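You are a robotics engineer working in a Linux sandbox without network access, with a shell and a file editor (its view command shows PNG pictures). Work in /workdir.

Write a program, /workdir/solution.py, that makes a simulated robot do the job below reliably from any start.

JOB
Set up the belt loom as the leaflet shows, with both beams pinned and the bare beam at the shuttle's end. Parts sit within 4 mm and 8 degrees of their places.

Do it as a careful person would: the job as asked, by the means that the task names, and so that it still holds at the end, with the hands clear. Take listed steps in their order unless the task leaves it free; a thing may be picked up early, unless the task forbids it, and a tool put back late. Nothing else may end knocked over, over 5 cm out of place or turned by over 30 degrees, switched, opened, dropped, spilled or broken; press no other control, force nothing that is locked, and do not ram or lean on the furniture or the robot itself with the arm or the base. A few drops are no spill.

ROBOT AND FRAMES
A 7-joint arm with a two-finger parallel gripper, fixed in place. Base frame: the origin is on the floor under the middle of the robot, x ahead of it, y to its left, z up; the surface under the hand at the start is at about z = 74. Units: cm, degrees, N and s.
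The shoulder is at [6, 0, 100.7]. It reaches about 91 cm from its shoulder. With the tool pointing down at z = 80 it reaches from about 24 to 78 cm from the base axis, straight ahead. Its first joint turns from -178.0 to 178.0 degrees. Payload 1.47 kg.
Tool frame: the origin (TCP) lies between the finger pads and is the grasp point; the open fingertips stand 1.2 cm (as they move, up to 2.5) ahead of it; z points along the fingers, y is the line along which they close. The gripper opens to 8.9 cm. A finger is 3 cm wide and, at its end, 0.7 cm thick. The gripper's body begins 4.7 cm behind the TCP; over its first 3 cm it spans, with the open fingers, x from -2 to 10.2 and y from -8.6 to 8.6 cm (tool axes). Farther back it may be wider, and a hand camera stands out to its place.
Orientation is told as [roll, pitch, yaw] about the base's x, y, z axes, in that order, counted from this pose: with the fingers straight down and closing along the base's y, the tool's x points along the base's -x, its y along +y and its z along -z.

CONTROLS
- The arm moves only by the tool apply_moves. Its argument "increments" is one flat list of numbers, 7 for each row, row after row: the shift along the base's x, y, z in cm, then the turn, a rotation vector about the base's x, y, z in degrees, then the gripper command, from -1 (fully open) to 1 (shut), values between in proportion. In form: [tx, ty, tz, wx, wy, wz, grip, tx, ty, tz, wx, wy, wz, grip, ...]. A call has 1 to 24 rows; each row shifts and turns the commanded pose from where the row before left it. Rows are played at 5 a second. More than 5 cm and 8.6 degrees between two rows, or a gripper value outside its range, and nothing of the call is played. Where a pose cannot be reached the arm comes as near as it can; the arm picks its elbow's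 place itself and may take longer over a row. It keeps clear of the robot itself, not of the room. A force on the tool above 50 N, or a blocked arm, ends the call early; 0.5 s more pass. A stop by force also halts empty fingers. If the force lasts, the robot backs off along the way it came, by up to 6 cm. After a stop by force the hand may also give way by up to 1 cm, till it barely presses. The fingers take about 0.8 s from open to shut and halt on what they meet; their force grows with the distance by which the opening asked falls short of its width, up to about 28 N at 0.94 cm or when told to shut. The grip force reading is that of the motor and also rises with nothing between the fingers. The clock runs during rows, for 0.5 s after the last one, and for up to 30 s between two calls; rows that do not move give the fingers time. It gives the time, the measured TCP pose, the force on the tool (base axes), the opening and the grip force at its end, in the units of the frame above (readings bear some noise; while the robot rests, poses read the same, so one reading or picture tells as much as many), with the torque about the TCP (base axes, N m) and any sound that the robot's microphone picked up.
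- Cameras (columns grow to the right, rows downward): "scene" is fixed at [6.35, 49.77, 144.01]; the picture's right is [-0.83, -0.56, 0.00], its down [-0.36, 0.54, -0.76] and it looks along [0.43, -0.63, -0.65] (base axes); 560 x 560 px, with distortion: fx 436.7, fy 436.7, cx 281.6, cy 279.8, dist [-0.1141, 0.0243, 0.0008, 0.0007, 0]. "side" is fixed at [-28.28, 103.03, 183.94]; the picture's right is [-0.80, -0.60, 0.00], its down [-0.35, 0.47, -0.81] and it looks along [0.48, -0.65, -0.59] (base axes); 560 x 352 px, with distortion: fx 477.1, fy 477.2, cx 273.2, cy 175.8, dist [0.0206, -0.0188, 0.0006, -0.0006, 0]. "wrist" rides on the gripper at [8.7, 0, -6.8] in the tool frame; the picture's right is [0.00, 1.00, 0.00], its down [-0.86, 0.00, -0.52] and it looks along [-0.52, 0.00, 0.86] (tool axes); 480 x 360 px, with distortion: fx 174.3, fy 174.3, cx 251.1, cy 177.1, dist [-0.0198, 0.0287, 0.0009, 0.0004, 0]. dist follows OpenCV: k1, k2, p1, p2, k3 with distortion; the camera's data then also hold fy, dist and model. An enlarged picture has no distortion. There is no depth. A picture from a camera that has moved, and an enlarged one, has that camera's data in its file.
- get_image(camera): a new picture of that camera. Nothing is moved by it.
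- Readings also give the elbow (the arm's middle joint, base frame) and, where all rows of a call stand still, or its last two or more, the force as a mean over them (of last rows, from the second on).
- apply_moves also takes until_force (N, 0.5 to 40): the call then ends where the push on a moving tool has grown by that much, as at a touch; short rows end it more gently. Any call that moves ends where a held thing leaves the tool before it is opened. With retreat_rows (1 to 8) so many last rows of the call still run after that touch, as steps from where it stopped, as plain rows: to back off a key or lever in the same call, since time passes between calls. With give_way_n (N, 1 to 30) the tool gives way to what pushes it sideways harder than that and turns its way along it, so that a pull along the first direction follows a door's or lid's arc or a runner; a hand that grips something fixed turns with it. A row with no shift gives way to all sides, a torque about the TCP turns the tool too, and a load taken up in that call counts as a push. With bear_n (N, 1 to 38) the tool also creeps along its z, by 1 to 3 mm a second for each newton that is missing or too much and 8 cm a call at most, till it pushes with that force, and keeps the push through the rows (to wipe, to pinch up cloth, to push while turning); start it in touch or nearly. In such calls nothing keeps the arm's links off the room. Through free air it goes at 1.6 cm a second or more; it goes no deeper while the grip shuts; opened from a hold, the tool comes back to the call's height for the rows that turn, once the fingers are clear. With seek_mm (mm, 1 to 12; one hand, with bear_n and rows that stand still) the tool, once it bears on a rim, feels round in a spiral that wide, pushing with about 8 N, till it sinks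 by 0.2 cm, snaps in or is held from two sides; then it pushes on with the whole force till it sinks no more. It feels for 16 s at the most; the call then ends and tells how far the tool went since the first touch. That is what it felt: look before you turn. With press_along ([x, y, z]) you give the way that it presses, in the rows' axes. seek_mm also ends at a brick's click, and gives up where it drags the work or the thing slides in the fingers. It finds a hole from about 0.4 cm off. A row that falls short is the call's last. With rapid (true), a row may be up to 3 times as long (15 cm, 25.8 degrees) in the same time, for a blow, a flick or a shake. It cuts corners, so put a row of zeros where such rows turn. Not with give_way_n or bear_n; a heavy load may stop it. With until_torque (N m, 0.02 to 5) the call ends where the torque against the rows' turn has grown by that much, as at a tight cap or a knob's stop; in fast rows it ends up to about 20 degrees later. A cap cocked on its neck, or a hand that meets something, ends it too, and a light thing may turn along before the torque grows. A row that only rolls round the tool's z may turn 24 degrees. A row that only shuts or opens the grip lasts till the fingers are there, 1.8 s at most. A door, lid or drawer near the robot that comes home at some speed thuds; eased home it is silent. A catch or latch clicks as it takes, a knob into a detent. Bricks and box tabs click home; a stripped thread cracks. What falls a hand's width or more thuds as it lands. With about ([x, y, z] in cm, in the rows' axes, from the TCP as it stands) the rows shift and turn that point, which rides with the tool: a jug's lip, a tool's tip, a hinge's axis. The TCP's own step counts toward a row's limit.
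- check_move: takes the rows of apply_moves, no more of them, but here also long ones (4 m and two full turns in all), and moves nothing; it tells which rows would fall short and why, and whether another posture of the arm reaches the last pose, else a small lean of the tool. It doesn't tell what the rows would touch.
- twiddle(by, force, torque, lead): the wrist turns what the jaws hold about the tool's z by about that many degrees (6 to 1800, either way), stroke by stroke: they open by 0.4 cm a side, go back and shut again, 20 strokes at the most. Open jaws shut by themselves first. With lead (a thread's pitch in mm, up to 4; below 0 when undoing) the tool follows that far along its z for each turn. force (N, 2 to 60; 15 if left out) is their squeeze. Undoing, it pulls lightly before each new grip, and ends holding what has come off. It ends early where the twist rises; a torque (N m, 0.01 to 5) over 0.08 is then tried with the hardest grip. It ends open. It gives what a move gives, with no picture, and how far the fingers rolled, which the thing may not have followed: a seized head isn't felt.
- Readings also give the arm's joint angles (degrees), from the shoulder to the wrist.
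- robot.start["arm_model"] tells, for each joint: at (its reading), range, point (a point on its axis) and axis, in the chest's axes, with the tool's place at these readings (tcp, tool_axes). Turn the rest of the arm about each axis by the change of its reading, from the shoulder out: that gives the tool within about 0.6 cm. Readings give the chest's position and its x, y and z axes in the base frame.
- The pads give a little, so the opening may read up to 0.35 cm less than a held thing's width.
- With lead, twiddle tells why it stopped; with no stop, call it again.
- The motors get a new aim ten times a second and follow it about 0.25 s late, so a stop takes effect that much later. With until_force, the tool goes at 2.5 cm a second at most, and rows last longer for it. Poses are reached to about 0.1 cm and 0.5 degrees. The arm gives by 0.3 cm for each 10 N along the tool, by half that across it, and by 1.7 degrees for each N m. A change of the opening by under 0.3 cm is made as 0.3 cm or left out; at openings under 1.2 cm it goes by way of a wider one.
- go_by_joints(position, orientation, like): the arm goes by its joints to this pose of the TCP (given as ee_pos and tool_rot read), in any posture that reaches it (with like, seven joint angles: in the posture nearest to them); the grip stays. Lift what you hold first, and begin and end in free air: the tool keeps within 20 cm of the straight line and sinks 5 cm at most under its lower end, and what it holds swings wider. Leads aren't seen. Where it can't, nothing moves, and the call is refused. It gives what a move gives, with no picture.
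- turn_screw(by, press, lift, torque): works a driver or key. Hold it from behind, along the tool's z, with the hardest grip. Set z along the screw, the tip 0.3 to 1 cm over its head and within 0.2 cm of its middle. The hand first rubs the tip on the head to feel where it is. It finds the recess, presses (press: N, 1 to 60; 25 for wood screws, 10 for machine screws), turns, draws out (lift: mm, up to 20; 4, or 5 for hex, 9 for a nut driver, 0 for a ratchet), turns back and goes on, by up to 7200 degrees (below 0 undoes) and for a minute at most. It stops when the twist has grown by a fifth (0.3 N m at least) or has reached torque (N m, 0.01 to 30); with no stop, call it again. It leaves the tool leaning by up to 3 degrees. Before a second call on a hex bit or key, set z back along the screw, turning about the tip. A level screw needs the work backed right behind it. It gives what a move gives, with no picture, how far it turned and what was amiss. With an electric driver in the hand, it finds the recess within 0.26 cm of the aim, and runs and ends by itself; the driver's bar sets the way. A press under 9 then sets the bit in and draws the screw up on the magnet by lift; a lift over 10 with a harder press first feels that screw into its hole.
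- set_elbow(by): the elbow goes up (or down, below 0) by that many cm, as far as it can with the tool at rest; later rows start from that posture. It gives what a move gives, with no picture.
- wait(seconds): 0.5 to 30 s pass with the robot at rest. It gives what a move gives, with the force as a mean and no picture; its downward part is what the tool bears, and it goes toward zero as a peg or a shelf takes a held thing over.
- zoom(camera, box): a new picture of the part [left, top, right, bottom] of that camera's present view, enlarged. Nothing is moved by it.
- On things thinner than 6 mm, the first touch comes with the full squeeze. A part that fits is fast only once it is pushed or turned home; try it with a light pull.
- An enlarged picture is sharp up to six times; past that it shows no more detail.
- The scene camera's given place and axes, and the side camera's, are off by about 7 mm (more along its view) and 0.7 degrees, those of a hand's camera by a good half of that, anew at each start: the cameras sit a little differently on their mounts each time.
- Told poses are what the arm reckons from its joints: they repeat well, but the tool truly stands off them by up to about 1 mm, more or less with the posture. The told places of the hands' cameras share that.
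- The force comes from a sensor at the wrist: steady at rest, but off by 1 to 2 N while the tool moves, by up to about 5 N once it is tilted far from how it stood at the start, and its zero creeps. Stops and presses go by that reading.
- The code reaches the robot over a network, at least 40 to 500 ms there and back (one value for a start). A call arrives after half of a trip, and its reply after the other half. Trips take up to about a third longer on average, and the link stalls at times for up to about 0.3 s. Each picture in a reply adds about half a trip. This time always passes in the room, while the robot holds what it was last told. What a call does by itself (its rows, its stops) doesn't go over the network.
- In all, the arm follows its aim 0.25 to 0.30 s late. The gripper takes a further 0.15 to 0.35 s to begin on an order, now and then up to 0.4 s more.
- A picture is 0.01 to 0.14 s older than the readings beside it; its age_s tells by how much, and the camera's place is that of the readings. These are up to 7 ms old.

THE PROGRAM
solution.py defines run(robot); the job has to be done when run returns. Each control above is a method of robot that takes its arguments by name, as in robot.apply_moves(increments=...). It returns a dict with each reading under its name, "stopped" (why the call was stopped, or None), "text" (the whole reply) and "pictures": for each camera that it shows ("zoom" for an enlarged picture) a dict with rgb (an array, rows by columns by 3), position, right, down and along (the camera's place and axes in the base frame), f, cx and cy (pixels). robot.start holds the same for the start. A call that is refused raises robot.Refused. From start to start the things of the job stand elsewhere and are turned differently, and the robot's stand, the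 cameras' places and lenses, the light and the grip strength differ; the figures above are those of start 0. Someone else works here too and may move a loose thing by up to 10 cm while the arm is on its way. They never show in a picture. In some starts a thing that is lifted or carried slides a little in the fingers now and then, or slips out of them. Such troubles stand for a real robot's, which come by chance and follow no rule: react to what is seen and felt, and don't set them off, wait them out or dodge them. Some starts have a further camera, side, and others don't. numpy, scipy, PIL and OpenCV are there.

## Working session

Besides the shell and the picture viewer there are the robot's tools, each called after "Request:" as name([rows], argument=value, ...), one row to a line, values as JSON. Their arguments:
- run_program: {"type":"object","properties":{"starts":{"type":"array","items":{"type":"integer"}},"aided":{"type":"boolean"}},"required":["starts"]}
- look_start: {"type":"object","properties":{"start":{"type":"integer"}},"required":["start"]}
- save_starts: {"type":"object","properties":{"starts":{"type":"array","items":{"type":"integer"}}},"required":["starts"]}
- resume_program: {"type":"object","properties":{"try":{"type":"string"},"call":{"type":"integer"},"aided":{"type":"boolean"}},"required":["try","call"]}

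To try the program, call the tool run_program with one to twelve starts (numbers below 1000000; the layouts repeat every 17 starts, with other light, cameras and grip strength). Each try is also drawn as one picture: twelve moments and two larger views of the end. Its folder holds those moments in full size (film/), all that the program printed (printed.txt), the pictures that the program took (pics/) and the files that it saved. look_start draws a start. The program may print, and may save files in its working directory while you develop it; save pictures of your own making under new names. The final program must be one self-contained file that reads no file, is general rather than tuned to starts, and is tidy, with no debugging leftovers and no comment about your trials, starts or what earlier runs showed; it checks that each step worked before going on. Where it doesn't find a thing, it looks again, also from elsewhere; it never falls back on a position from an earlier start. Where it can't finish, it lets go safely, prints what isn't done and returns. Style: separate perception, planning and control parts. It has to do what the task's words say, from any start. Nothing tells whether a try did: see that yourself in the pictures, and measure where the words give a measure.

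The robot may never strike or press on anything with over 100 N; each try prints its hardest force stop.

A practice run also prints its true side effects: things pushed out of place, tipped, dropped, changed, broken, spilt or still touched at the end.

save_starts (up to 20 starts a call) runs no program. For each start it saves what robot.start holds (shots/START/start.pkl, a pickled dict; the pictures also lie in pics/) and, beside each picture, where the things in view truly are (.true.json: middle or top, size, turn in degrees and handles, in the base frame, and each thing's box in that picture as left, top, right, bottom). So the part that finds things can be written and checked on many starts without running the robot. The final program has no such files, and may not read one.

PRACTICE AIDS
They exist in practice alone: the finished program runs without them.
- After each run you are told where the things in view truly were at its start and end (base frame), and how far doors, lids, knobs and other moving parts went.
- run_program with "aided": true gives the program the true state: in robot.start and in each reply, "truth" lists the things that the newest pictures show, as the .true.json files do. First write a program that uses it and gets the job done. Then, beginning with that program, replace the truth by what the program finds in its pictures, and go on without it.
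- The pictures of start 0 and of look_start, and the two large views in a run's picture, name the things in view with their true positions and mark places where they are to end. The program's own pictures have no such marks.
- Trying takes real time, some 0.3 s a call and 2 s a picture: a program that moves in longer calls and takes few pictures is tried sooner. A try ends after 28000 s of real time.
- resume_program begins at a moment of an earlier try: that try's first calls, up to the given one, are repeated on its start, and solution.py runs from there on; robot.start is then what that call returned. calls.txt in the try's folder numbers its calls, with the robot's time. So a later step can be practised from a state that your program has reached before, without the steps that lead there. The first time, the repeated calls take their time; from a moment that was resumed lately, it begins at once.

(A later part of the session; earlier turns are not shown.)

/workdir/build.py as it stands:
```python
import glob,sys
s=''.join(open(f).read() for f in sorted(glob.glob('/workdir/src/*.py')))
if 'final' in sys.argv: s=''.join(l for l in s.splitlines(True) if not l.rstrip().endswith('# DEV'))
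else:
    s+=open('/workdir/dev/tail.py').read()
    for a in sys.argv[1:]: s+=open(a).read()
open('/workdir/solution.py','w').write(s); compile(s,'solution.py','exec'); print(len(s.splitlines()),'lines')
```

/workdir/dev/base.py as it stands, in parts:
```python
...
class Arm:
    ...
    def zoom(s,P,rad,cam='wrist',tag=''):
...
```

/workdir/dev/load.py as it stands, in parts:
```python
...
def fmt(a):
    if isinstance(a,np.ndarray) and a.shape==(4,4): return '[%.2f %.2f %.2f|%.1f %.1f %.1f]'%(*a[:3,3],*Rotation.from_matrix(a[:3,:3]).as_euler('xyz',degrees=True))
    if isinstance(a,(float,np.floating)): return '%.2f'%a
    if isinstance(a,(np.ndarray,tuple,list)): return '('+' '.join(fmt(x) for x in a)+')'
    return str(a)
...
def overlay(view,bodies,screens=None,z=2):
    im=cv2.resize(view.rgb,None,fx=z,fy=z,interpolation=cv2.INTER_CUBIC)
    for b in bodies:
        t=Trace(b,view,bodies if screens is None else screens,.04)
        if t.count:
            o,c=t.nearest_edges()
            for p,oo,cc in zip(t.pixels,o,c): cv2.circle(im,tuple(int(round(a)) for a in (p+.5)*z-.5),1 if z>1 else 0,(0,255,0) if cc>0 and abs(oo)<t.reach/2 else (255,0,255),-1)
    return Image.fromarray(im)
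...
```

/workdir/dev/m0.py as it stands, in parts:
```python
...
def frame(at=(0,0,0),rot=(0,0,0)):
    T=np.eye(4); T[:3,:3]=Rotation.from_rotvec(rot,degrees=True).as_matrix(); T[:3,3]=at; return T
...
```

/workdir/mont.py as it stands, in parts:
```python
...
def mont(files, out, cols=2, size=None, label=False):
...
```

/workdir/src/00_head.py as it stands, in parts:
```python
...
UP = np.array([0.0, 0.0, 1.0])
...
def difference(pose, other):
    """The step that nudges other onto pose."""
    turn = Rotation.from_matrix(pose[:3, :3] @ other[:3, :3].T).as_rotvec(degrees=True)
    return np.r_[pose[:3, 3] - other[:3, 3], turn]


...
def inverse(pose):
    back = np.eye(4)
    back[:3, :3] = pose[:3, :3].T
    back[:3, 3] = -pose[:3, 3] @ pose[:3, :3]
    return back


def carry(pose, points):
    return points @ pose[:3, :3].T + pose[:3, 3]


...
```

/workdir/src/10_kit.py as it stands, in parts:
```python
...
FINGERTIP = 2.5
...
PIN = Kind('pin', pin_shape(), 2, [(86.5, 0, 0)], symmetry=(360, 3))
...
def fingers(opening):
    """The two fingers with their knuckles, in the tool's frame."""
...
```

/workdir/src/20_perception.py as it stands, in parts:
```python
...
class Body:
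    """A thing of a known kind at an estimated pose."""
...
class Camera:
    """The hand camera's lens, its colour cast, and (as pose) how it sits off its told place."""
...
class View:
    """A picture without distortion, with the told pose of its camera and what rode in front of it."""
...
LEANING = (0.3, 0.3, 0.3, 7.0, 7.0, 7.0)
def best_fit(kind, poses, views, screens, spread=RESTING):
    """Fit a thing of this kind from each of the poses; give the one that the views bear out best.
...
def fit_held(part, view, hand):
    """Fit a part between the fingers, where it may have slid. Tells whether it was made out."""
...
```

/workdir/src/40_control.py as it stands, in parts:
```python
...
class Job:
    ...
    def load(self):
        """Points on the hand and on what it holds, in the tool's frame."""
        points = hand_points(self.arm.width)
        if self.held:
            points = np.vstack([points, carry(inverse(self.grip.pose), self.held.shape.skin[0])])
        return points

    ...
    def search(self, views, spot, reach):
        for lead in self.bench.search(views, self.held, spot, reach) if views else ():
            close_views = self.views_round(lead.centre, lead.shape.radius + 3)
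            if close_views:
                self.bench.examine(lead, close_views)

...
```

```bash
cd /workdir && cat dev/dbg.py dev/resume.py dev/x4.py; cat dev/cfg.json; sed -n 1,135p src/20_perception.py; cat runs/039_start106/pics/005_zoom.json; cat runs/039_start106/pics/000_wrist.json
```

```text
# helpers to read dbg pickles
exec(open('/workdir/dev/load.py').read())
class FakeCam:
    def __init__(s,c): s.pose,s.paint=c
def mkbody(n,p): return Body(BYNAME[n] if isinstance(n,str) else fingers(n),p)
def rd(run,n):
    f=glob.glob('/workdir/runs/%s/dbg/%03d_*.pkl'%(run,n))[0]; d=pickle.load(open(f,'rb')); cam=FakeCam(d['cam']); vs=[]
    for png,fo,mid,pose in d['views']:
        vs.append(View(cam,dict(rgb=cv2.imdecode(png,1),f=fo,cx=mid[0],cy=mid[1],position=pose[:3,3],right=pose[:3,0],down=pose[:3,1],along=pose[:3,2])))
    for v,s in zip(vs,d.get('vs',[])): v.screens=[mkbody(*b) for b in s]
    return vs,[mkbody(*b) for b in d['bodies']],[mkbody(*b) for b in d['screens']],d['tool']
# restore(robot, RUN, n): a Job rebuilt from a dbg pickle, for resume_program
import glob
class _Res(_Spy):
    def __init__(s,r,st): _Spy.__init__(s,r); s.start=st
def restore(robot,run,n,width=None):
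    d=pickle.load(open(glob.glob('/workdir/runs/%s/dbg/%03d_*.pkl'%(run,n))[0],'rb'))
    st=pickle.load(open('/workdir/shots/%d/start.pkl'%(int(run.split('start')[1])%17),'rb'))
    st.update(robot.wait(seconds=.5)); st['pictures']=robot.get_image(camera='wrist')['pictures']
    job=Job(_Res(robot,st)); job.arm.camera.pose,job.arm.camera.paint=d['cam']; job.calibrated=True
    by={k.name:k for k in KINDS}; job.bench.bodies=[Body(by[a],p) for a,p in (d['screens'] if len(d['bodies'])<3 else [])+d['bodies'][:1 if len(d['bodies'])<3 else 99]]
    if width:
        job.held=job.bench.bodies.pop(); job.grip=Grip(0,None,inverse(job.held.pose)@d['tool'],width); job.arm.grip=1.
    return job
# resume from a survey pkl, optionally with drops; dev/cfg.json is keyed by start
import json,re
class _Enough(Exception): pass
def run(robot):
    here=os.getcwd().split('/')[-1]; cfg=json.load(open('/workdir/dev/cfg.json'))[re.search(r'start(\d+)',here)[1]]
    job=restore(robot,cfg['run'],cfg['n'],cfg.get('width'))
    _D['rg']=np.random.default_rng(cfg.get('seed',int(here[:3]))); _D['k']=[eval(a) for a in cfg['drop']]
    job.bench.untouched=False; job.bench.last_taken=np.array(cfg.get('last',[0,0,0.])); job.PATIENCE=cfg.get('patience',10)
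    step=job.step
    def s():
        if len(job.bench.fitted())>=cfg.get('until',99): raise _Enough
        step()
    job.step=s
    try: job.work()
    except _Enough: pass
    except Exception: traceback.print_exc(file=_log); print(traceback.format_exc()[-300:])
    note('END real %.0f cpu %.0f'%(time.time()-_S['t0'],time.process_time()))
{"64":{"run":"035_start64","n":39,"drop":[],"until":7},
 "77":{"run":"035_start77","n":96,"drop":[]},
 "76":{"run":"035_start76","n":99,"drop":[],"last":[38.8,-47.3,79]}}

# ======================================================================================
# Perception
# ======================================================================================

# Limits of warmth (red over blue), tint (magenta over green) and brightness, all as natural
# logarithms and counted from the table's paint as the same camera sees it.
COLOURS = {PAINT: ((-0.3, -0.2, -0.7), (0.3, 0.2, 0.5)),
           OAK: ((0.75, -0.05, -2.2), (1.7, 0.46, 1.0)),
           WALNUT: ((0.74, 0.47, -2.2), (1.4, 0.85, 0.5)),
           GREY: ((0.45, 0.33, -1.8), (0.76, 0.58, 0.25)),
           WHITE: ((0.3, 0.25, -0.4), (0.72, 0.55, 2.0)),
           RED: ((1.0, 1.05, -3.0), (3.0, 3.0, 0.5)),
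           GREEN: ((-0.3, -1.3, -2.0), (0.72, -0.12, 0.3)),
           BRASS: ((0.8, -1.2, -1.8), (2.8, 0.2, 2.0))}


class Body:
    """A thing of a known kind at an estimated pose."""

    def __init__(self, kind, pose):
        self.kind, self.shape, self.pose = kind, kind.shape, pose
        self.support = 0.0

    @property
    def centre(self):
        return self.pose[:3, 3]

    @property
    def corners(self):
        return carry(self.pose, self.shape.corners)

    def hides(self, points, eye):
        hidden = length(np.cross(unit(points - eye), self.centre - eye)) < self.shape.radius
        if hidden.any():
            back = inverse(self.pose)
            hidden[hidden] = self.shape.hides(carry(back, points[hidden]), carry(back, eye))
        return hidden

    def gap(self, points):
        return self.shape.gap(carry(inverse(self.pose), points))

    def underlies(self, points):
        return self.gap(points * (1 - UP) + self.centre * UP) < 0

    def near(self, other, margin=0.0):
        return length(self.centre - other.centre) < self.shape.radius + other.shape.radius + margin

    def clashes(self, others, share=0.1):
        """Whether more than a share of it would be inside another part. A pin may pass through a beam."""
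        points = carry(self.pose, probes(self.shape)[0])
        solid = set(PARTS) - set(BEAMS if self.kind is PIN else ())
        return any(other.kind in solid and self.near(other) and np.mean(other.gap(points) < 0.1) > share
                   for other in others)


def shades(rgb):
    """Warmth, tint and brightness at each pixel."""
    red, green, blue = cv2.split(np.log(cv2.GaussianBlur(np.float32(rgb), (0, 0), 1) + 4))
    return np.dstack([red - blue, red + blue - 2 * green, green])


def told_pose(picture):
    pose = frame(picture['position'])
    axes = np.column_stack([picture[name] for name in ('right', 'down', 'along')])
    pose[:3, :3] = Rotation.from_matrix(axes).as_matrix()
    return pose


class Camera:
    """The hand camera's lens, its colour cast, and (as pose) how it sits off its told place."""

    def __init__(self, picture, tool):
        self.mount = inverse(tool) @ told_pose(picture)
        self.size = np.array(picture['rgb'].shape[1::-1])
        self.lens = np.array([[picture['f'], 0, picture['cx']],
                              [0, picture.get('fy', picture['f']), picture['cy']], [0, 0, 1]])
        self.distortion = np.array(picture.get('dist', np.zeros(5)), float)
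        self.pose = np.eye(4)
        self.paint = np.zeros(3)

    def box_round(self, points, tool):
        """The part of the picture that shows the points, with the tool at the given pose."""
        local = carry(inverse(tool @ self.mount @ self.pose), points)
        local[:, 2] = np.maximum(local[:, 2], 0.5 * length(local[:, :2]))
        pixels = cv2.projectPoints(local, np.zeros(3), np.zeros(3), self.lens, self.distortion)[0][:, 0]
        low, high = np.clip([pixels.min(axis=0), pixels.max(axis=0)], 0, self.size)
        half = self.size / 2 * np.clip(((high - low + 16) / self.size).max(), 1 / 5, 1)
        middle = np.clip((low + high) / 2, half, self.size - half)
        return [round(value) for value in (*(middle - half), *(middle + half))]

    def balance(self, views):
        """Take the table's blue-green paint as the reference for all colours."""
        pixels = np.vstack([shades(view.rgb)[::4, ::4].reshape(-1, 3) for view in views])
        warmth, tint, brightness = pixels.T
        painted = (warmth + tint < -0.4) & (abs(warmth - tint) < 0.5) & (brightness > 3.6)
        if painted.any():
            self.paint = np.median(pixels[painted], axis=0)


class View:
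    """A picture without distortion, with the told pose of its camera and what rode in front of it."""

    def __init__(self, camera, picture, screens=()):
        self.camera, self.rgb, self.screens = camera, picture['rgb'], list(screens)
        self.focal, self.middle = picture['f'], np.array([picture['cx'], picture['cy']])
        self.size = np.array(self.rgb.shape[1::-1])
        self.pose = told_pose(picture)
        self.blurs = {}

    @property
    def true_pose(self):
        return self.pose @ self.camera.pose

    @cached_property
    def materials(self):
        """At each pixel one bit for each material that it could show."""
        relative = shades(self.rgb) - np.float32(self.camera.paint)
        bits = np.full(self.rgb.shape[:2], ANY, np.uint16)
        for material, limits in COLOURS.items():
            mask = cv2.inRange(relative, *limits)
            bits[(mask if material == PAINT else cv2.dilate(mask, None)) > 0] |= material
        return bits

    def materials_at(self, points):
        """The materials that show in line with each point; none where it is out of the picture."""
        return self.sample(self.materials, points)

    def sample(self, image, points):
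        pixels = self.project(points)[0] + 0.5
        inside = np.all((pixels > 0) & (pixels < self.size), axis=1)
        columns, rows = pixels[inside].astype(int).T
        values = np.zeros((len(points), *image.shape[2:]), image.dtype)
        values[inside] = image[rows, columns]
        return values
{"position": [44.71, -52.86, 113.73], "right": [-1.0, 0.0016, -0.0027], "down": [-0.0007, 0.7285, 0.685], "along": [0.003, 0.685, -0.7285], "f": 199.2, "cx": 240.8, "cy": 200.9, "age_s": 0.078}{"position": [20.46, 29.9, 108.34], "right": [-0.0015, 1.0, -0.0005], "down": [0.8557, 0.0016, 0.5175], "along": [0.5176, 0.0003, -0.8557], "f": 174.3, "cx": 251.1, "cy": 177.1, "fy": 174.3, "dist": [-0.0198, 0.0287, 0.0009, 0.0004, 0], "model": "radial", "age_s": 0.089}
```

```bash
cd /workdir && cat dev/load.py | head -50; sed -n 135,330p src/20_perception.py; grep -n "def pin\b" -A12 src/10_kit.py; grep -n "PIN = " -A6 src/10_kit.py
```

```text
import glob,pickle,time,sys,os
os.environ.setdefault('OPENBLAS_NUM_THREADS','1'); os.environ.setdefault('OMP_NUM_THREADS','1')
sys.path.insert(0,'/workdir')
for _f in sorted(glob.glob('/workdir/src/*.py')): exec(compile(open(_f).read(),_f,'exec'))
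cv2.setNumThreads(1)
from mont import mont
from PIL import Image
def fmt(a):
    if isinstance(a,np.ndarray) and a.shape==(4,4): return '[%.2f %.2f %.2f|%.1f %.1f %.1f]'%(*a[:3,3],*Rotation.from_matrix(a[:3,:3]).as_euler('xyz',degrees=True))
    if isinstance(a,(float,np.floating)): return '%.2f'%a
    if isinstance(a,(np.ndarray,tuple,list)): return '('+' '.join(fmt(x) for x in a)+')'
    return str(a)
VERB=set(os.environ.get('V','').split(','))
import warnings; warnings.filterwarnings('ignore',message='Gimbal')
def note(tag,*a):
    if tag in VERB or tag=='!': print(tag,*map(fmt,a))
def show(*a): pass
BYNAME={k.name:k for k in KINDS}
def overlay(view,bodies,screens=None,z=2):
    im=cv2.resize(view.rgb,None,fx=z,fy=z,interpolation=cv2.INTER_CUBIC)
    for b in bodies:
        t=Trace(b,view,bodies if screens is None else screens,.04)
        if t.count:
            o,c=t.nearest_edges()
            for p,oo,cc in zip(t.pixels,o,c): cv2.circle(im,tuple(int(round(a)) for a in (p+.5)*z-.5),1 if z>1 else 0,(0,255,0) if cc>0 and abs(oo)<t.reach/2 else (255,0,255),-1)
    return Image.fromarray(im)
def matpic(view):
    im=view.rgb//3
    for m,c in {PAINT:(0,70,90),GREY:(130,130,200),WHITE:(255,255,255),WALNUT:(255,60,160),BRASS:(255,255,0),OAK:(255,160,0),RED:(255,0,0),GREEN:(0,255,0)}.items(): im[(view.materials&m)>0]=c
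    return Image.fromarray(im)
        return values

    def silhouette(self, bodies):
        mask = np.zeros(self.rgb.shape[:2], np.uint8)
        for body in bodies:
            for solid in body.shape.solids:
                pixels = np.clip(self.project(carry(body.pose, solid.corners))[0], -3e4, 3e4)
                cv2.fillConvexPoly(mask, cv2.convexHull(np.int32(pixels)), 1)
        return mask

    def ignore(self, body):
        """Leave out the part of the picture that shows a carried body."""
        self.screens.append(body)
        self.materials[cv2.dilate(self.silhouette([body]), np.ones((15, 15))) > 0] = 0

    def blurred(self, scale):
        """The picture smoothed, with its shadows brightened."""
        if scale not in self.blurs:
            self.blurs[scale] = cv2.GaussianBlur(22 * np.sqrt(np.float32(self.rgb) + 12), (0, 0), 0.7 * scale)
        return self.blurs[scale]

    def edge_maps(self, blur):
        """For each of eight directions across, how near each pixel is to an edge."""
        slopes = [cv2.Sobel(self.blurred(2), cv2.CV_32F, *order) / 4 for order in ((1, 0), (0, 1))]
        grid = np.float32(np.dstack(np.meshgrid(*map(np.arange, self.size))))
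        whole = np.hypot(*map(length, slopes))
        maps = []
        for angle in np.arange(8) * np.pi / 8:
            across = np.float32([np.cos(angle), np.sin(angle)])
            contrast = length(across[0] * slopes[0] + across[1] * slopes[1])
            beside = np.maximum(*(cv2.remap(contrast, grid + step, None, cv2.INTER_LINEAR) for step in (across, -across)))
            ridges = (contrast > beside) * (contrast > 0.93 * whole) * np.clip((contrast - 1) / 6, 0, 1)
            widened = cv2.dilate(np.float32(ridges), np.ones((2 * blur + 1,) * 2))
            maps.append(cv2.GaussianBlur(widened, (0, 0), blur))
        return np.array(maps)

    def project(self, points):
        """The pixels of the points, and their depths."""
        local = carry(inverse(self.true_pose), points)
        depths = np.maximum(local[:, 2], 1e-3)
        return self.focal * local[:, :2] / depths[:, None] + self.middle, depths

    def showing(self, points, screens, limit):
        """The indices of the points that are in the picture and behind none of the screens.

        They are thinned out to about the limit; the second result says by what factor.
        """
        pixels, _ = self.project(points)
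        shown = np.flatnonzero(np.all((pixels > 3) & (pixels < self.size - 4), axis=1))
        stride = 1 + len(shown) // limit
        shown = shown[::stride]
        for screen in (*self.screens, *screens):
            shown = shown[~screen.hides(points[shown], self.true_pose[:3, 3])]
        return shown, stride


def leverage(pull, points, pivot):
    """How a small shift and turn about the pivot moves the points along the pulls."""
    return np.hstack([pull, np.radians(np.cross(points - pivot, pull))])


class Trace:
    """A body's edges laid over a view, with the contrast found on a line across each."""

    STEPS = 20
    CLOSE = 22

    def __init__(self, body, view, screens, reach):
        self.view = view
        shape, camera = body.shape, view.true_pose
        seen, plainness = shape.edges_seen_from(carry(inverse(body.pose), camera[:3, 3]))
        points = carry(body.pose, shape.points[seen])
        shown, stride = view.showing(points, [other for other in screens if other is not body], 700)
        self.count = len(shown)
        if not self.count:
            return
        self.points = points = points[shown]
        self.pixels, depths = view.project(points)
        along = view.project(points + shape.spans[seen[shown]] @ body.pose[:3, :3].T)[0] - self.pixels
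        self.weights = plainness[shown] * length(along) * stride * depths / np.median(depths)
        self.across = unit(along)[:, ::-1] * [1, -1]
        outward = np.sum(self.across * (self.pixels - view.middle), axis=1)
        self.pull = np.c_[view.focal * self.across, -outward] / depths[:, None] @ camera[:3, :3].T
        self.gain = view.focal / np.median(depths)
        self.reach = max(2.0, reach * self.gain)
        self.scale = int(np.ceil(2 * self.reach / self.STEPS))
        breadth = np.clip(length(along), 3 * self.scale, 8 + 3 * self.scale)
        palette = ANY if self.gain > self.CLOSE and reach < 0.2 else body.kind.palette
        self.contrast = self.measure(unit(along) * breadth[:, None], shape.made_of[seen[shown]] | palette)

    def measure(self, breadth, palette):
        """The change of colour at each step across, where one of the palette's colours is near."""
        offsets = np.arange(-self.STEPS - 2, self.STEPS + 3) * self.scale / 2
        lines = self.pixels[:, None] + offsets[:, None] * self.across[:, None]
        colours = np.mean([cv2.remap(self.view.blurred(self.scale), np.float32(lines + share * breadth[:, None]),
                                     None, cv2.INTER_LINEAR, borderMode=cv2.BORDER_REPLICATE)
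                           for share in np.linspace(-0.5, 0.5, 5 if self.gain > self.CLOSE else 3)], axis=0)
        own = cv2.remap(self.view.materials, np.float32(lines), None, cv2.INTER_NEAREST) & np.uint16(palette[:, None])
        near = cv2.dilate(own, np.ones((1, 17), np.uint8))[:, 2:-2] > 0
        return near * length(colours[:, 4:] - colours[:, :-4]) / 2

    def precision(self):
        """The weight of each point in a fit: two centimetres of edge count as one measurement."""
        return self.weights / (2 * self.gain) / ((0.015 * self.gain) ** 2 + (self.reach / 6) ** 2)

    def merit(self, shifts):
        """How much edge lies under the points for each column of shifts (pixels)."""
        strength = np.pad(self.contrast / (self.contrast + 8), ((0, 0), (1, 1)))
        steps = np.clip(2 * shifts / self.scale + self.STEPS + 1.5, 0, 2 * self.STEPS + 2)
        return self.weights @ np.take_along_axis(strength, steps.astype(int), axis=1)

    def nearest_edges(self):
        """How far across from each point the likeliest edge lies (pixels), and how clear it is."""
        before, here, after = self.contrast[:, :-2], self.contrast[:, 1:-1], self.contrast[:, 2:]
        offsets = np.arange(1 - self.STEPS, self.STEPS) * self.scale / 2
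        peaks = (here > before) & (here >= after) & (here > 2) & (abs(offsets) < 1.5 * self.reach)
        best = np.argmax(peaks * np.sqrt(here) * np.exp(-2 * (offsets / self.reach) ** 2), axis=1)
        found, before, here, after = (values[np.arange(self.count), best]
                                      for values in (peaks, before, here, after))
        fraction = (before - after) / np.minimum(before - 2 * here + after, -1e-6) / 2
        return found * (offsets[best] + fraction * self.scale / 2), found * np.minimum(here / 8, 1)


class Fit:
    """Fits poses to the edges in some views.

    spreads tells, for a body and if wanted for the camera, how far off its pose may be:
    three shifts and three turns, or a matrix whose columns are the ways in which it may be off.
    screens are the bodies that may hide something. riders are bodies that go along with the body.
    """

    def __init__(self, views, spreads, screens=(), riders=()):
        self.views, self.screens, self.riders = views, screens, riders
        self.free = list(spreads)
        self.priors = [thing.pose for thing in self.free]
        self.spread = block_diag(*(np.diag(s) if np.ndim(s) == 1 else s for s in spreads.values()))
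        self.stiffness = np.linalg.inv(self.spread @ self.spread.T)

    def traces(self, reach):
        traces = (Trace(body, view, self.screens, reach)
                  for view in self.views for body in (self.free[0], *self.riders))
        return [trace for trace in traces if trace.count]

    def slopes(self, trace):
        """How a nudge of each pose moves the trace's points across their edges (pixels)."""
        on_body = leverage(trace.pull, trace.points, self.free[0].centre)
        on_view = -leverage(trace.pull, trace.points, trace.view.true_pose[:3, 3])
        on_camera = on_view @ np.kron(np.eye(2), trace.view.pose[:3, :3])
        return np.hstack([on_body, on_camera][:len(self.free)])

    def move(self, step):
        back = inverse(self.free[0].pose)
        for thing, part in zip(self.free, step.reshape(-1, 6)):
            thing.pose = nudged(thing.pose, part)
        for rider in self.riders:
            rider.pose = self.free[0].pose @ back @ rider.pose

    def search(self, reach):
        """Try many poses within the spreads and move to the one that lies on the most edge."""
        traces = [(trace, np.float32(self.slopes(trace) @ self.spread)) for trace in self.traces(reach)]
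        random = np.random.default_rng(0)
        best = np.zeros((len(self.spread), 1))
        for width, count in ((1.0, 400), (0.3, 150)):
            tries = np.float32(np.hstack([best, best + width * random.normal(size=(len(best), count))]))
            merit = sum(trace.merit(slopes @ tries) for trace, slopes in traces)
            best = tries[:, [np.argmax(merit * np.exp(-0.01 * np.sum(tries ** 2, axis=0)))]]
        self.move(self.spread @ best)
        return self

    def refine(self, *reaches):
        """Draw the outlines onto the nearest edges, looking as far as each reach (cm) in turn."""
        for reach in reaches:
            traces = self.traces(reach)
            if not traces:
                break
            slopes = np.vstack([self.slopes(trace) for trace in traces])
            offsets, clearness = np.hstack([trace.nearest_edges() for trace in traces])
            tolerance = np.concatenate([np.full(trace.count, trace.reach / 2) for trace in traces])
            weights = clearness * np.concatenate([trace.precision() for trace in traces])
            drift = np.concatenate([difference(thing.pose, prior)
                                    for thing, prior in zip(self.free, self.priors)])
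            step = np.zeros(len(drift))
            for _ in range(5):
                trust = weights / (1 + ((slopes @ step - offsets) / tolerance) ** 2) ** 2
                step = np.linalg.solve(slopes.T @ (trust[:, None] * slopes) + self.stiffness,
                                       slopes.T @ (trust * offsets) - self.stiffness @ drift)
            self.move(step)
        return self


def scan(shape, view, turns, shifts, count=6):
    """Of all the given poses under all the given shifts, the few that lie on the most edge."""
    maps, found = view.edge_maps(2), []
    for pose in turns:
        seen, plainness = shape.edges_seen_from(carry(inverse(pose), view.true_pose[:3, 3]))
        shown, _ = view.showing(carry(pose, shape.points[seen]), [], 150)
122:PIN = Kind('pin', pin_shape(), 2, [(86.5, 0, 0)], symmetry=(360, 3))
123-POSTS = (TALL_POST, SHORT_POST)
124-BEAMS = (RED_BEAM, BARE_BEAM)
125-STANDS = (BASE, POST_RACK, PIN_RACK)
126-PARTS = (*BEAMS, SHUTTLE, ROD, *POSTS, PIN)
127-KINDS = (BASE, LEAFLET, POST_RACK, PIN_RACK, *PARTS)
128-
```

```bash
cd /workdir && cat > dev/rp.py <<'E'
# replay helpers for final-build runs (pics only)
exec(open('/workdir/dev/dbg.py').read())
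import json
def loadrun(run,camrun=None):
    d='/workdir/runs/'+run
    calls=[l.split() for l in open(d+'/calls.txt')]
    ts=[float(c[1]) for c in calls if c[3]=='zoom']; fs=sorted(glob.glob(d+'/pics/*_zoom.png'))
    def pic(f):
        p=json.load(open(f[:-3]+'json')); p['rgb']=np.ascontiguousarray(cv2.imread(f)[...,::-1]); return p
    w=pic(d+'/pics/000_wrist.png')
    cam=Camera(w,np.eye(4))
    if camrun:
        f=sorted(glob.glob('/workdir/runs/%s/dbg/*_sight.pkl'%camrun))[0]; k=pickle.load(open(f,'rb')); cam.pose,cam.paint=k['cam']
        cam.mount=inverse(k['tool'])@k['views'][0][3]
    def view(i,width=None):
        v=View(cam,pic(fs[i])); tool=v.pose@inverse(cam.mount)
        if width: v.screens=[Body(fingers(width),tool)]
        return v,tool
    return ts,view,cam
E
cat > dev/t11.py <<'E'
exec(open('/workdir/dev/rp.py').read())
ims=[]
for run,times in (('106',(538,541.3)),('108',(466,474,481))):
    ts,view,cam=loadrun('039_start'+run,'040_start'+run)
    print([t for t in ts if times[0]-3<t<times[-1]+8])
    g=None
    for t in times:
        i=min(range(len(ts)),key=lambda i:abs(ts[i]-t+.3))
        v,tool=view(i,1.6)
        if g is None:
            p=np.eye(4); p[:3,3]=carry(tool,np.array([0,0,FINGERTIP-.2]))-3.2*UP; g=inverse(tool)@p; g0=g
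        b=Body(PIN,tool@g); ok=fit_held(b,v,v.screens[0]); g=inverse(tool)@b.pose
        print(run,ts[i],ok,fmt(tool),fmt(difference(g,g0)))
        ims.append(overlay(v,[b],[]))
mont(ims,'/tmp/a.png',3,520)
E
V=held python3 dev/t11.py
```

```text
[536.4, 538.0, 538.5, 541.1, 541.5, 548.1]
held (-0.01 -0.06 -0.02 0.84 -0.01 0.15) 0.73 (-0.00 -0.03 -0.04) 0.75
106 538.0 True [60.52 -3.61 95.49|-179.7 -10.2 -79.8] (-0.01 -0.06 -0.02 0.84 -0.01 0.15)
held (0.00 -0.00 -0.00 0.08 0.05 0.01) 0.75 (0.01 -0.01 0.04) 0.75
106 541.1 True [60.40 -3.69 92.79|179.2 -10.3 -80.1] (-0.01 -0.06 -0.02 0.92 0.04 0.16)
[464.4, 466.4, 467.7, 472.4, 473.7, 474.9, 481.4, 482.7, 482.9, 485.5, 485.8]
held (0.01 -0.00 0.01 0.29 0.17 0.00) 0.57 (-0.16 -0.34 -7.78) 0.66
held (0.01 -0.00 0.01 0.29 0.17 0.00) 0.57 (-0.16 -0.33 -7.71) 0.65
108 466.4 True [42.65 19.41 95.53|-179.9 -0.3 -15.5] (-0.16 -0.01 -0.34 0.37 -7.78 0.03)
held (0.01 0.00 -0.01 -0.00 0.11 0.00) 0.50 (0.19 0.35 8.27) 0.70
held (0.01 0.00 -0.01 -0.00 0.11 0.00) 0.50 (0.17 0.37 8.35) 0.70
108 473.7 True [42.50 18.87 95.12|179.7 -8.2 74.8] (0.03 -0.02 0.01 0.65 0.49 0.01)
held (-0.01 0.01 0.00 -0.02 -0.07 -0.00) 0.70 (-0.61 0.87 2.42) 0.73
held (-0.01 0.01 0.00 -0.02 -0.07 -0.00) 0.70 (0.04 1.87 -14.19) 0.45
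108 481.4 True [42.53 -7.72 99.89|179.5 0.1 -135.5] (-0.58 -0.01 0.88 0.82 2.91 -0.02)
```

View /tmp/a.png

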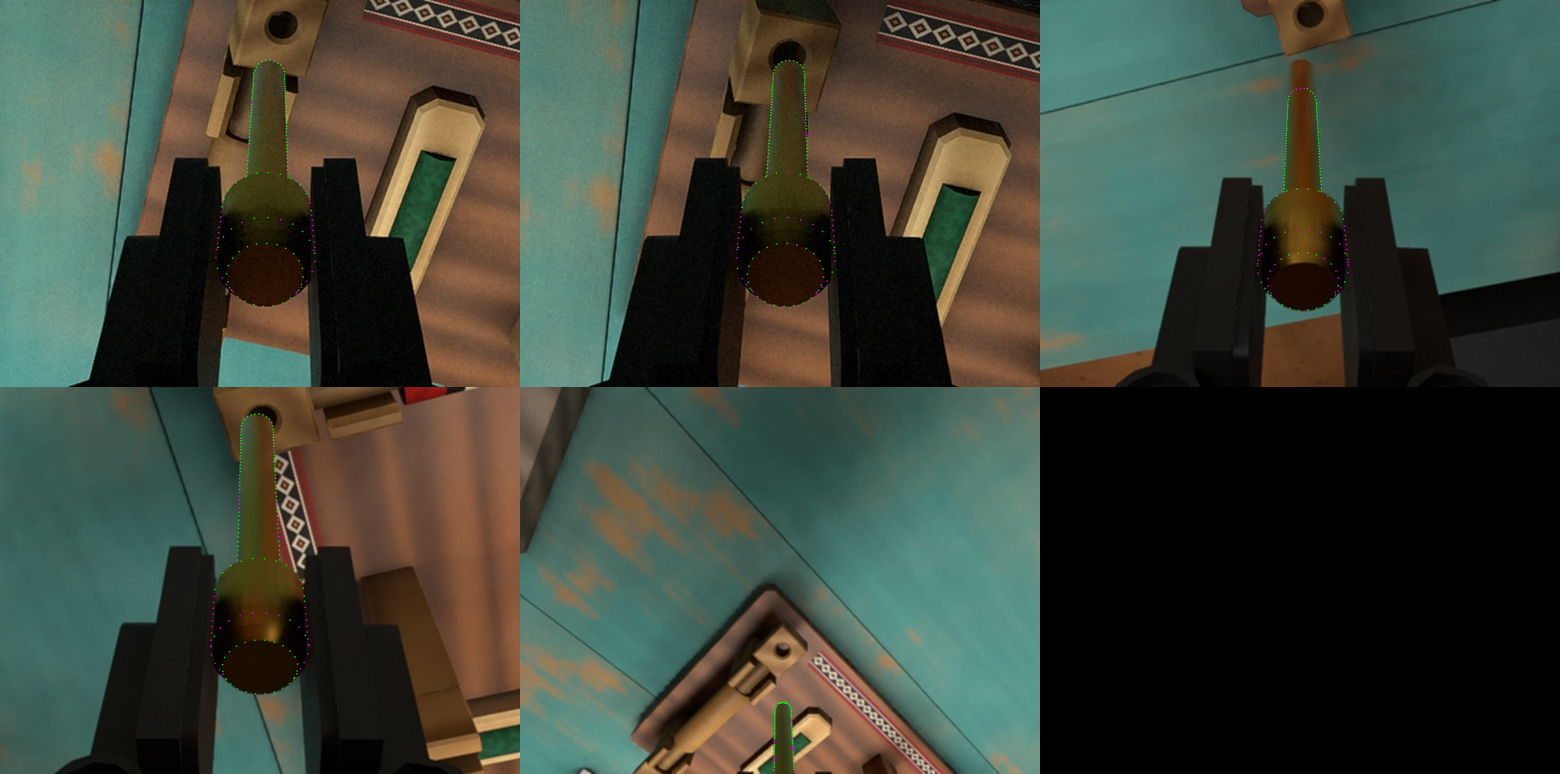

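```bash
cd /workdir && cat > dev/t12.py <<'E'
exec(open('/workdir/dev/rp.py').read())
ims=[]
ts,view,cam=loadrun('039_start106','040_start106')
print([(i,t) for i,t in enumerate(ts) if 555<t<592])
idx=lambda t:min(range(len(ts)),key=lambda i:abs(ts[i]-t))
vs=[view(idx(t),3.6)[0] for t in (558.5,563,565)]
for k in (0,1,2):
  for z in (79.7,80.3,80.9):
    b=best_fit(PIN,[frame((60.5,-4.25,z))],[vs[k]],[],(0.2, 0.2, 0.06, 0.5, 0.5, 4.0)); print(k,fmt(b.pose),fmt(b.support))
b=best_fit(PIN,[frame((60.5,-4.25,80.9))],vs,[],LEANING); print(fmt(b.pose),b.support)
ims+=[overlay(v,[b],[]) for v in vs]
print('pick tool',fmt(view(idx(565))[1]))
v,tool=view(idx(578.4),1.6); print(fmt(tool))
for dz in (0,-.6,-1.2):
    p=np.eye(4); p[:3,3]=carry(tool,np.array([0,0,FINGERTIP-.2]))+(dz-3.2)*UP
    b=Body(PIN,p); ok=fit_held(b,v,v.screens[0]); print(ok,fmt(difference(inverse(tool)@b.pose,inverse(tool)@p)))
    ims.append(overlay(v,[b],[]))
mont(ims,'/tmp/a.png',3,520)
E
V=held python3 dev/t12.py
```

```text
[(124, 558.5), (125, 558.7), (126, 561.8), (127, 562.9), (128, 564.7), (129, 576.9), (130, 578.5), (131, 580.0), (132, 585.6), (133, 588.2), (134, 590.4)]
0 [60.77 -4.27 79.70|0.1 0.0 168.1] 0.26
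0 [60.91 -4.40 80.30|0.1 -0.0 111.0] 0.24
0 [60.16 -4.15 80.91|0.1 -0.0 -104.9] 0.37
1 [60.39 -4.49 79.70|0.2 -0.0 -69.0] 0.24
1 [60.32 -4.33 80.30|0.1 0.0 -23.9] 0.29
1 [60.18 -4.17 80.91|0.1 -0.0 177.2] 0.43
2 [60.22 -4.13 79.71|0.2 0.0 -68.8] 0.30
2 [60.38 -4.39 80.30|0.1 -0.0 -69.0] 0.29
2 [60.19 -4.15 80.92|0.2 -0.0 -101.8] 0.41
[60.52 -4.09 80.98|6.5 0.0 -85.7] 0.3906274396452723
pick tool [59.71 -3.71 88.05|-178.6 -2.5 -56.0]
[60.64 -4.06 95.54|-180.0 -0.0 55.1]
held (0.03 -0.08 -0.00 0.51 0.18 -0.01) 0.57 (0.76 -0.42 3.79) 0.73
held (0.03 -0.08 -0.00 0.51 0.18 -0.01) 0.57 (0.76 -0.42 3.79) 0.73
True (0.76 -0.05 -0.42 0.80 3.79 -0.00)
held (0.01 -0.08 0.00 0.39 -0.00 -0.00) 0.51 (0.61 -0.81 4.56) 0.70
held (0.01 -0.08 0.00 0.39 -0.00 -0.00) 0.51 (0.30 0.83 26.73) 0.61
True (0.61 -0.06 -0.81 0.71 4.56 -0.01)
held (0.02 -0.09 -0.02 0.31 0.23 -0.00) 0.48 (0.50 -1.24 5.19) 0.68
held (0.02 -0.09 -0.02 0.31 0.23 -0.00) 0.48 (0.38 0.19 27.59) 0.61
True (0.50 -0.07 -1.24 0.65 5.19 -0.02)
```

View /tmp/a.png

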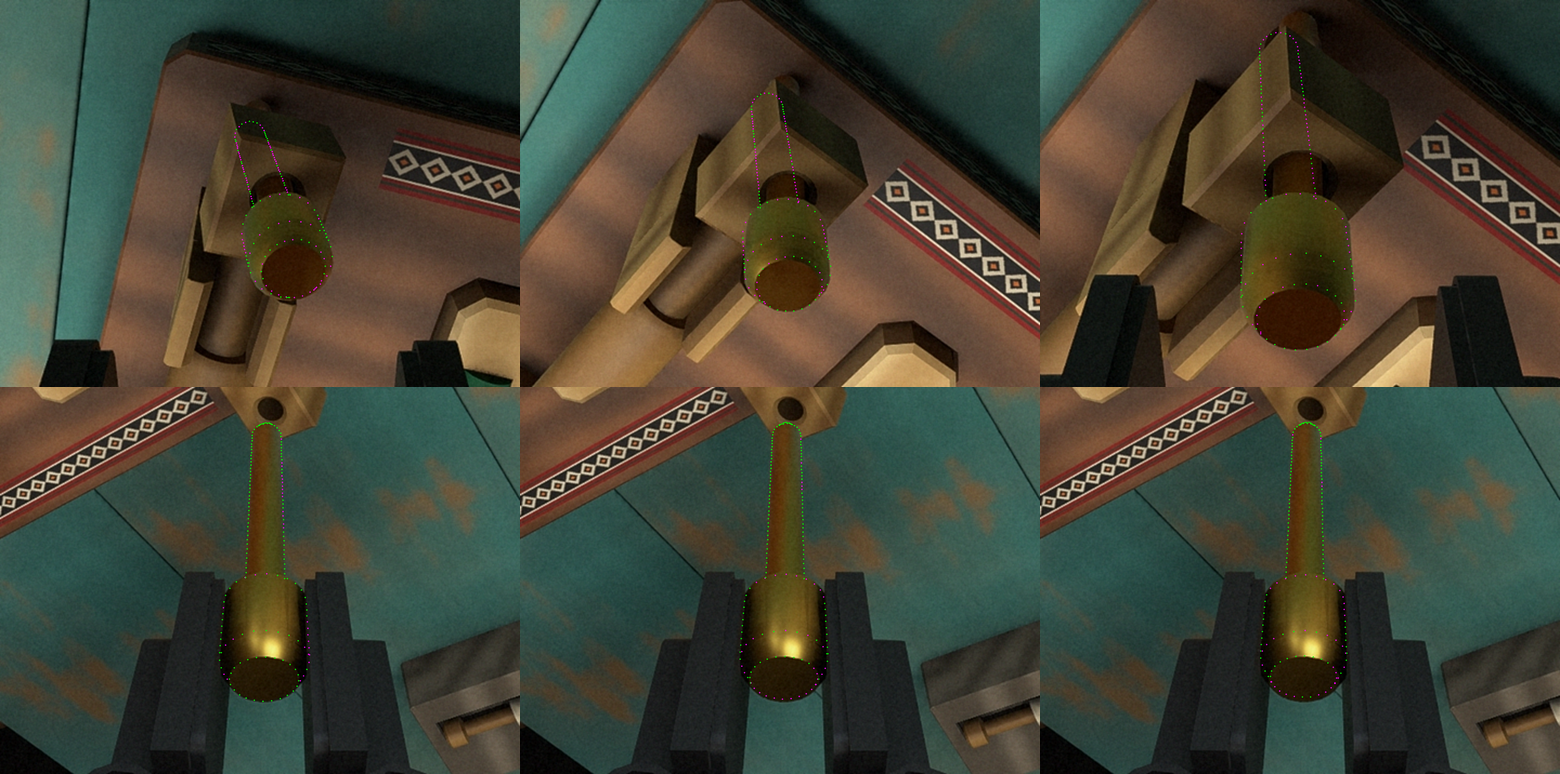

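```bash
cd /workdir && python3 - <<'E'
import glob,re
rows=[]
for f in sorted(glob.glob('runs/0*/log.txt')):
    L=open(f,errors='ignore').read().splitlines(); kind=None
    for i,l in enumerate(L):
        if '==== plan' in l: kind=l.split('plan ')[1].split()[0]; pl=l
        if kind=='pin' and ' lowered ' in l:
            stopped='stopped' in L[i-1]
            nxt=next((m for m in L[i+1:i+40] if ' check ' in m or ' lowered ' in m or 'SETB' in m or 'sight (' in m),'')
            v=[float(x) for x in re.findall(r'-?\d+\.\d+',l)]
            m=re.search(r'check \[(\S+) (\S+) (\S+)\|',nxt)
            rows.append((f.split('/')[1],l.split()[0],stopped,v,m and float(m[3])))
print(len(rows))
for r in rows:
    if r[2] or abs(r[3][5])>2.5 or r[4] is None or r[4]>4.65: print(r)
E
```

```text
90
('009_start35', '704', False, [-0.02, 0.04, 0.48, 0.9, 0.5, -0.1], 4.9)
('009_start39', '515', False, [0.02, 0.05, 0.46, -0.2, 0.5, -0.2], 4.76)
('017_start59', '917', False, [-0.0, -0.1, 0.27, 0.0, 0.3, -0.1], 4.67)
('033_start61', '1241', False, [-0.02, -0.02, 0.33, -0.2, 0.0, -0.9], 4.7)
('038_start76', '1762', False, [0.85, -0.21, 13.31, 0.0, 0.8, -0.6], None)
('038_start76', '1809', False, [0.55, 0.08, 13.32, 0.0, 0.7, -0.6], None)
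('038_start76', '1855', False, [0.79, -0.25, 13.32, 0.2, 0.8, -0.5], None)
('038_start76', '1902', False, [0.56, 0.08, 13.32, 0.3, 0.5, -0.6], None)
('038_start76', '1949', False, [0.92, -0.19, 13.32, 0.3, 0.4, -0.6], None)
('038_start76', '1995', False, [0.56, 0.08, 13.32, 0.2, 0.1, -0.6], None)
('038_start76', '2042', False, [0.71, -0.29, 13.32, 0.0, 0.1, -0.6], None)
('038_start76', '2089', False, [0.57, 0.08, 13.32, -0.1, 0.1, -0.7], None)
('038_start76', '2135', False, [1.03, -0.15, 13.32, 0.0, 0.3, -0.5], None)
('038_start76', '2182', False, [0.57, 0.08, 13.32, 0.0, 0.4, -0.3], None)
('038_start76', '2229', False, [0.91, -0.32, 13.32, 0.0, 0.5, -0.5], None)
('038_start76', '2276', False, [0.57, 0.08, 13.33, -0.1, 0.5, -0.7], None)
('038_start76', '2322', False, [0.83, -0.14, 13.32, -0.1, 0.4, -0.9], None)
('038_start76', '2369', False, [0.57, 0.07, 13.33, -0.1, 0.4, -0.9], None)
('040_start109', '509', False, [0.02, -0.05, 0.58, -0.3, 0.2, -0.9], 4.96)
```

```bash
cd /workdir && cat > dev/x7.py <<'E'
def run(robot):
    s=robot.start; print({k:s.get(k) for k in ('ee_pos','tool_rot','force','stopped','width')})
    a=robot.zoom(camera='wrist',box=[180,80,340,200])
    print([(t['name'],t['centre'],t['tilt']) for t in a['truth'] if 'pin' in t['name'] or 'beam' in t['name']])
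E
python3 build.py dev/x7.py
```

```text
2241 lines
```

Request:
resume_program(try="039_start106", call=390, aided=true)

```text
start 106: the program ran to its end; ended at 555 s after 1 calls; force stops 0; side effects: loom pin is still touched; picture: runs/042_start106/film.png
truly, at the start (base frame, cm): loom base middle [48.4, 5.2, 75.3], turned -5.0 degrees; short post middle [61.1, 47.6, 77.8], turned -160.0 degrees; short post middle [42.2, 39.5, 77.8], turned 6.0 degrees; short post middle [46.8, 44.6, 77.8], turned 84.0 degrees; short post middle [63.4, 43.2, 77.8], turned -178.0 degrees; tall post middle [56.6, 29.8, 80.8], turned -99.0 degrees; tall post middle [55.7, 23.8, 80.8], turned -99.0 degrees; red warp beam middle [60.0, -8.8, 75.2], turned -89.0 degrees; bare beam middle [51.3, -14.1, 75.2], turned -90.0 degrees; heddle rod middle [63.0, -29.5, 77.9], turned -96.0 degrees; brass pin middle [59.6, -33.1, 78.9], turned -96.0 degrees; brass pin middle [65.5, -33.8, 78.9], turned -96.0 degrees; weaving shuttle middle [39.4, 27.7, 75.2], turned 150.0 degrees; post rack middle [53.6, 30.2, 75.3], turned -99.0 degrees
truly, at the end (base frame, cm): loom base middle [47.9, 4.9, 75.3], turned -5.0 degrees; short post middle [61.7, 8.5, 78.8], turned -5.0 degrees; short post middle [34.0, 1.3, 78.8], turned -5.0 degrees; short post middle [34.9, 10.8, 78.8], turned 175.0 degrees; short post middle [60.9, -1.1, 78.8], turned 175.0 degrees; tall post middle [45.8, 9.9, 80.8], turned 175.0 degrees; tall post middle [45.0, 0.4, 80.8], turned -5.0 degrees; red warp beam middle [34.5, 6.1, 81.0], turned -5.0 degrees; bare beam middle [61.3, 3.7, 81.0], turned -5.0 degrees; heddle rod middle [63.0, -29.5, 78.0], turned -96.0 degrees; brass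 pin middle [33.8, -1.6, 79.7], turned 137.0 degrees; brass pin middle [60.6, -4.1, 80.3], turned 144.0 degrees; weaving shuttle middle [53.4, 4.3, 77.2], turned -5.0 degrees; leaflet middle [89.4, 1.6, 87.3], turned -90.0 degrees; pin rack middle [62.8, -31.0, 75.8], turned -96.0 degrees; post rack middle [53.6, 30.2, 75.3], turned -99.0 degrees
{'ee_pos': [60.55, -3.68, 85.69], 'tool_rot': [0.6, 10.0, 100.0], 'force': [0.3, -0.5, -0.6], 'stopped': None, 'width': 1.55}
[('red warp beam', [34.5, 6.1, 81.0], 1), ('bare beam', [61.3, 3.7, 81.0], 3), ('brass pin', [33.8, -1.6, 79.7], 1), ('brass pin', [60.6, -4.1, 80.3], 0), ('pin rack', [62.8, -31.0, 75.8], 0)]
```

Request:
resume_program(try="039_start106", call=391, aided=true)

```text
start 106: the program ran to its end; ended at 557 s after 1 calls; force stops 0; side effects: none; picture: runs/043_start106/film.png
truly, at the start (base frame, cm): loom base middle [48.4, 5.2, 75.3], turned -5.0 degrees; short post middle [61.1, 47.6, 77.8], turned -160.0 degrees; short post middle [42.2, 39.5, 77.8], turned 6.0 degrees; short post middle [46.8, 44.6, 77.8], turned 84.0 degrees; short post middle [63.4, 43.2, 77.8], turned -178.0 degrees; tall post middle [56.6, 29.8, 80.8], turned -99.0 degrees; tall post middle [55.7, 23.8, 80.8], turned -99.0 degrees; red warp beam middle [60.0, -8.8, 75.2], turned -89.0 degrees; bare beam middle [51.3, -14.1, 75.2], turned -90.0 degrees; heddle rod middle [63.0, -29.5, 77.9], turned -96.0 degrees; brass pin middle [59.6, -33.1, 78.9], turned -96.0 degrees; brass pin middle [65.5, -33.8, 78.9], turned -96.0 degrees; weaving shuttle middle [39.4, 27.7, 75.2], turned 150.0 degrees; post rack middle [53.6, 30.2, 75.3], turned -99.0 degrees
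truly, at the end (base frame, cm): loom base middle [47.9, 4.9, 75.3], turned -5.0 degrees; short post middle [61.7, 8.5, 78.8], turned -6.0 degrees; short post middle [34.0, 1.3, 78.8], turned -5.0 degrees; short post middle [34.9, 10.8, 78.8], turned 175.0 degrees; short post middle [60.9, -1.1, 78.8], turned 174.0 degrees; tall post middle [45.8, 9.9, 80.8], turned 175.0 degrees; tall post middle [45.0, 0.4, 80.8], turned -5.0 degrees; red warp beam middle [34.5, 6.1, 81.0], turned -5.0 degrees; bare beam middle [61.3, 3.4, 81.0], turned -6.0 degrees; heddle rod middle [63.0, -29.5, 78.0], turned -96.0 degrees; brass pin middle [33.8, -1.6, 79.7], turned 137.0 degrees; brass pin middle [60.5, -4.3, 80.9], turned 153.0 degrees; weaving shuttle middle [53.4, 4.3, 77.2], turned -5.0 degrees; leaflet middle [89.4, 1.6, 87.3], turned -90.0 degrees; pin rack middle [62.8, -31.0, 75.8], turned -96.0 degrees; post rack middle [53.6, 30.2, 75.3], turned -99.0 degrees
{'ee_pos': [60.63, -3.62, 85.71], 'tool_rot': [0.6, 10.0, 100.0], 'force': [0.1, -0.1, 0.2], 'stopped': None, 'width': 3.56}
[('red warp beam', [34.5, 6.1, 81.0], 1), ('bare beam', [61.3, 3.4, 81.0], 6), ('brass pin', [33.8, -1.6, 79.7], 1), ('brass pin', [60.5, -4.3, 80.9], 8), ('pin rack', [62.8, -31.0, 75.8], 0)]
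```

```bash
cd /workdir && cat > dev/x7.py <<'E'
def run(robot):
    rg=np.random.default_rng(1)
    robot.zoom(camera='wrist',box=[180,80,340,200])
    def st(a):
        T=[t for t in a['truth'] if t['name'] in('brass pin','bare beam') and t['centre'][0]>55]
        return T
    def go(rows,g,tag=None):
        a=robot.apply_moves(increments=[float(x) for r in rows for x in (*r,0,0,0,g)])
        if tag: print(tag,a['ee_pos'],a['force'],a['width'],[(t['centre'],t['tilt']) for t in st(a)],[l for l in a['text'].splitlines() if 'sound' in l or 'heard' in l],file=_log,flush=True)
        return a
    op=1-2*3.6/8.88
    a=go([(0,0,0)],1,'start'); P=np.array(a['ee_pos']); cur=np.zeros(3)
    for n in range(60):
        a=go([(0,0,0)],op,'open%d'%n)
        if abs(st(a)[-1]['centre'][2]-79.7)>.25: print('pop',n); return
        d=np.array([0,0,-.6])-cur; cur+=d; go([d/2]*2,op); go([(0,0,0)],1)
        d=np.r_[rg.normal(size=2)*.05,0]-cur; cur+=d; go([d/2]*2,1,'  up')
    print('no pop')
E
python3 build.py dev/x7.py
```

```text
2255 lines
```

Request:
resume_program(try="039_start106", call=390, aided=true)

```text
start 106: the program ran to its end; ended at 665 s after 87 calls; force stops 0; side effects: loom pin is still touched; picture: runs/044_start106/film.png
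truly, at the start (base frame, cm): loom base middle [48.4, 5.2, 75.3], turned -5.0 degrees; short post middle [61.1, 47.6, 77.8], turned -160.0 degrees; short post middle [42.2, 39.5, 77.8], turned 6.0 degrees; short post middle [46.8, 44.6, 77.8], turned 84.0 degrees; short post middle [63.4, 43.2, 77.8], turned -178.0 degrees; tall post middle [56.6, 29.8, 80.8], turned -99.0 degrees; tall post middle [55.7, 23.8, 80.8], turned -99.0 degrees; red warp beam middle [60.0, -8.8, 75.2], turned -89.0 degrees; bare beam middle [51.3, -14.1, 75.2], turned -90.0 degrees; heddle rod middle [63.0, -29.5, 77.9], turned -96.0 degrees; brass pin middle [59.6, -33.1, 78.9], turned -96.0 degrees; brass pin middle [65.5, -33.8, 78.9], turned -96.0 degrees; weaving shuttle middle [39.4, 27.7, 75.2], turned 150.0 degrees; post rack middle [53.6, 30.2, 75.3], turned -99.0 degrees
truly, at the end (base frame, cm): loom base middle [47.9, 5.1, 75.3], turned -4.0 degrees; short post middle [61.7, 8.8, 78.8], turned -4.0 degrees; short post middle [34.1, 1.3, 78.8], turned -5.0 degrees; short post middle [34.8, 10.8, 78.8], turned 175.0 degrees; short post middle [60.9, -0.7, 78.8], turned 175.0 degrees; tall post middle [45.8, 10.0, 80.8], turned 176.0 degrees; tall post middle [45.0, 0.5, 80.8], turned -4.0 degrees; red warp beam middle [34.5, 6.1, 81.0], turned -5.0 degrees; bare beam middle [61.3, 3.9, 81.0], turned -5.0 degrees; heddle rod middle [63.0, -29.5, 78.0], turned -96.0 degrees; brass pin middle [33.9, -1.7, 79.7], turned 139.0 degrees; brass pin middle [60.5, -3.9, 80.8], turned 99.0 degrees; weaving shuttle middle [53.4, 4.7, 77.2], turned -4.0 degrees; leaflet middle [89.4, 1.6, 87.3], turned -90.0 degrees; pin rack middle [62.8, -31.0, 75.8], turned -96.0 degrees; post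 rack middle [53.6, 30.2, 75.3], turned -99.0 degrees
pop 21
```

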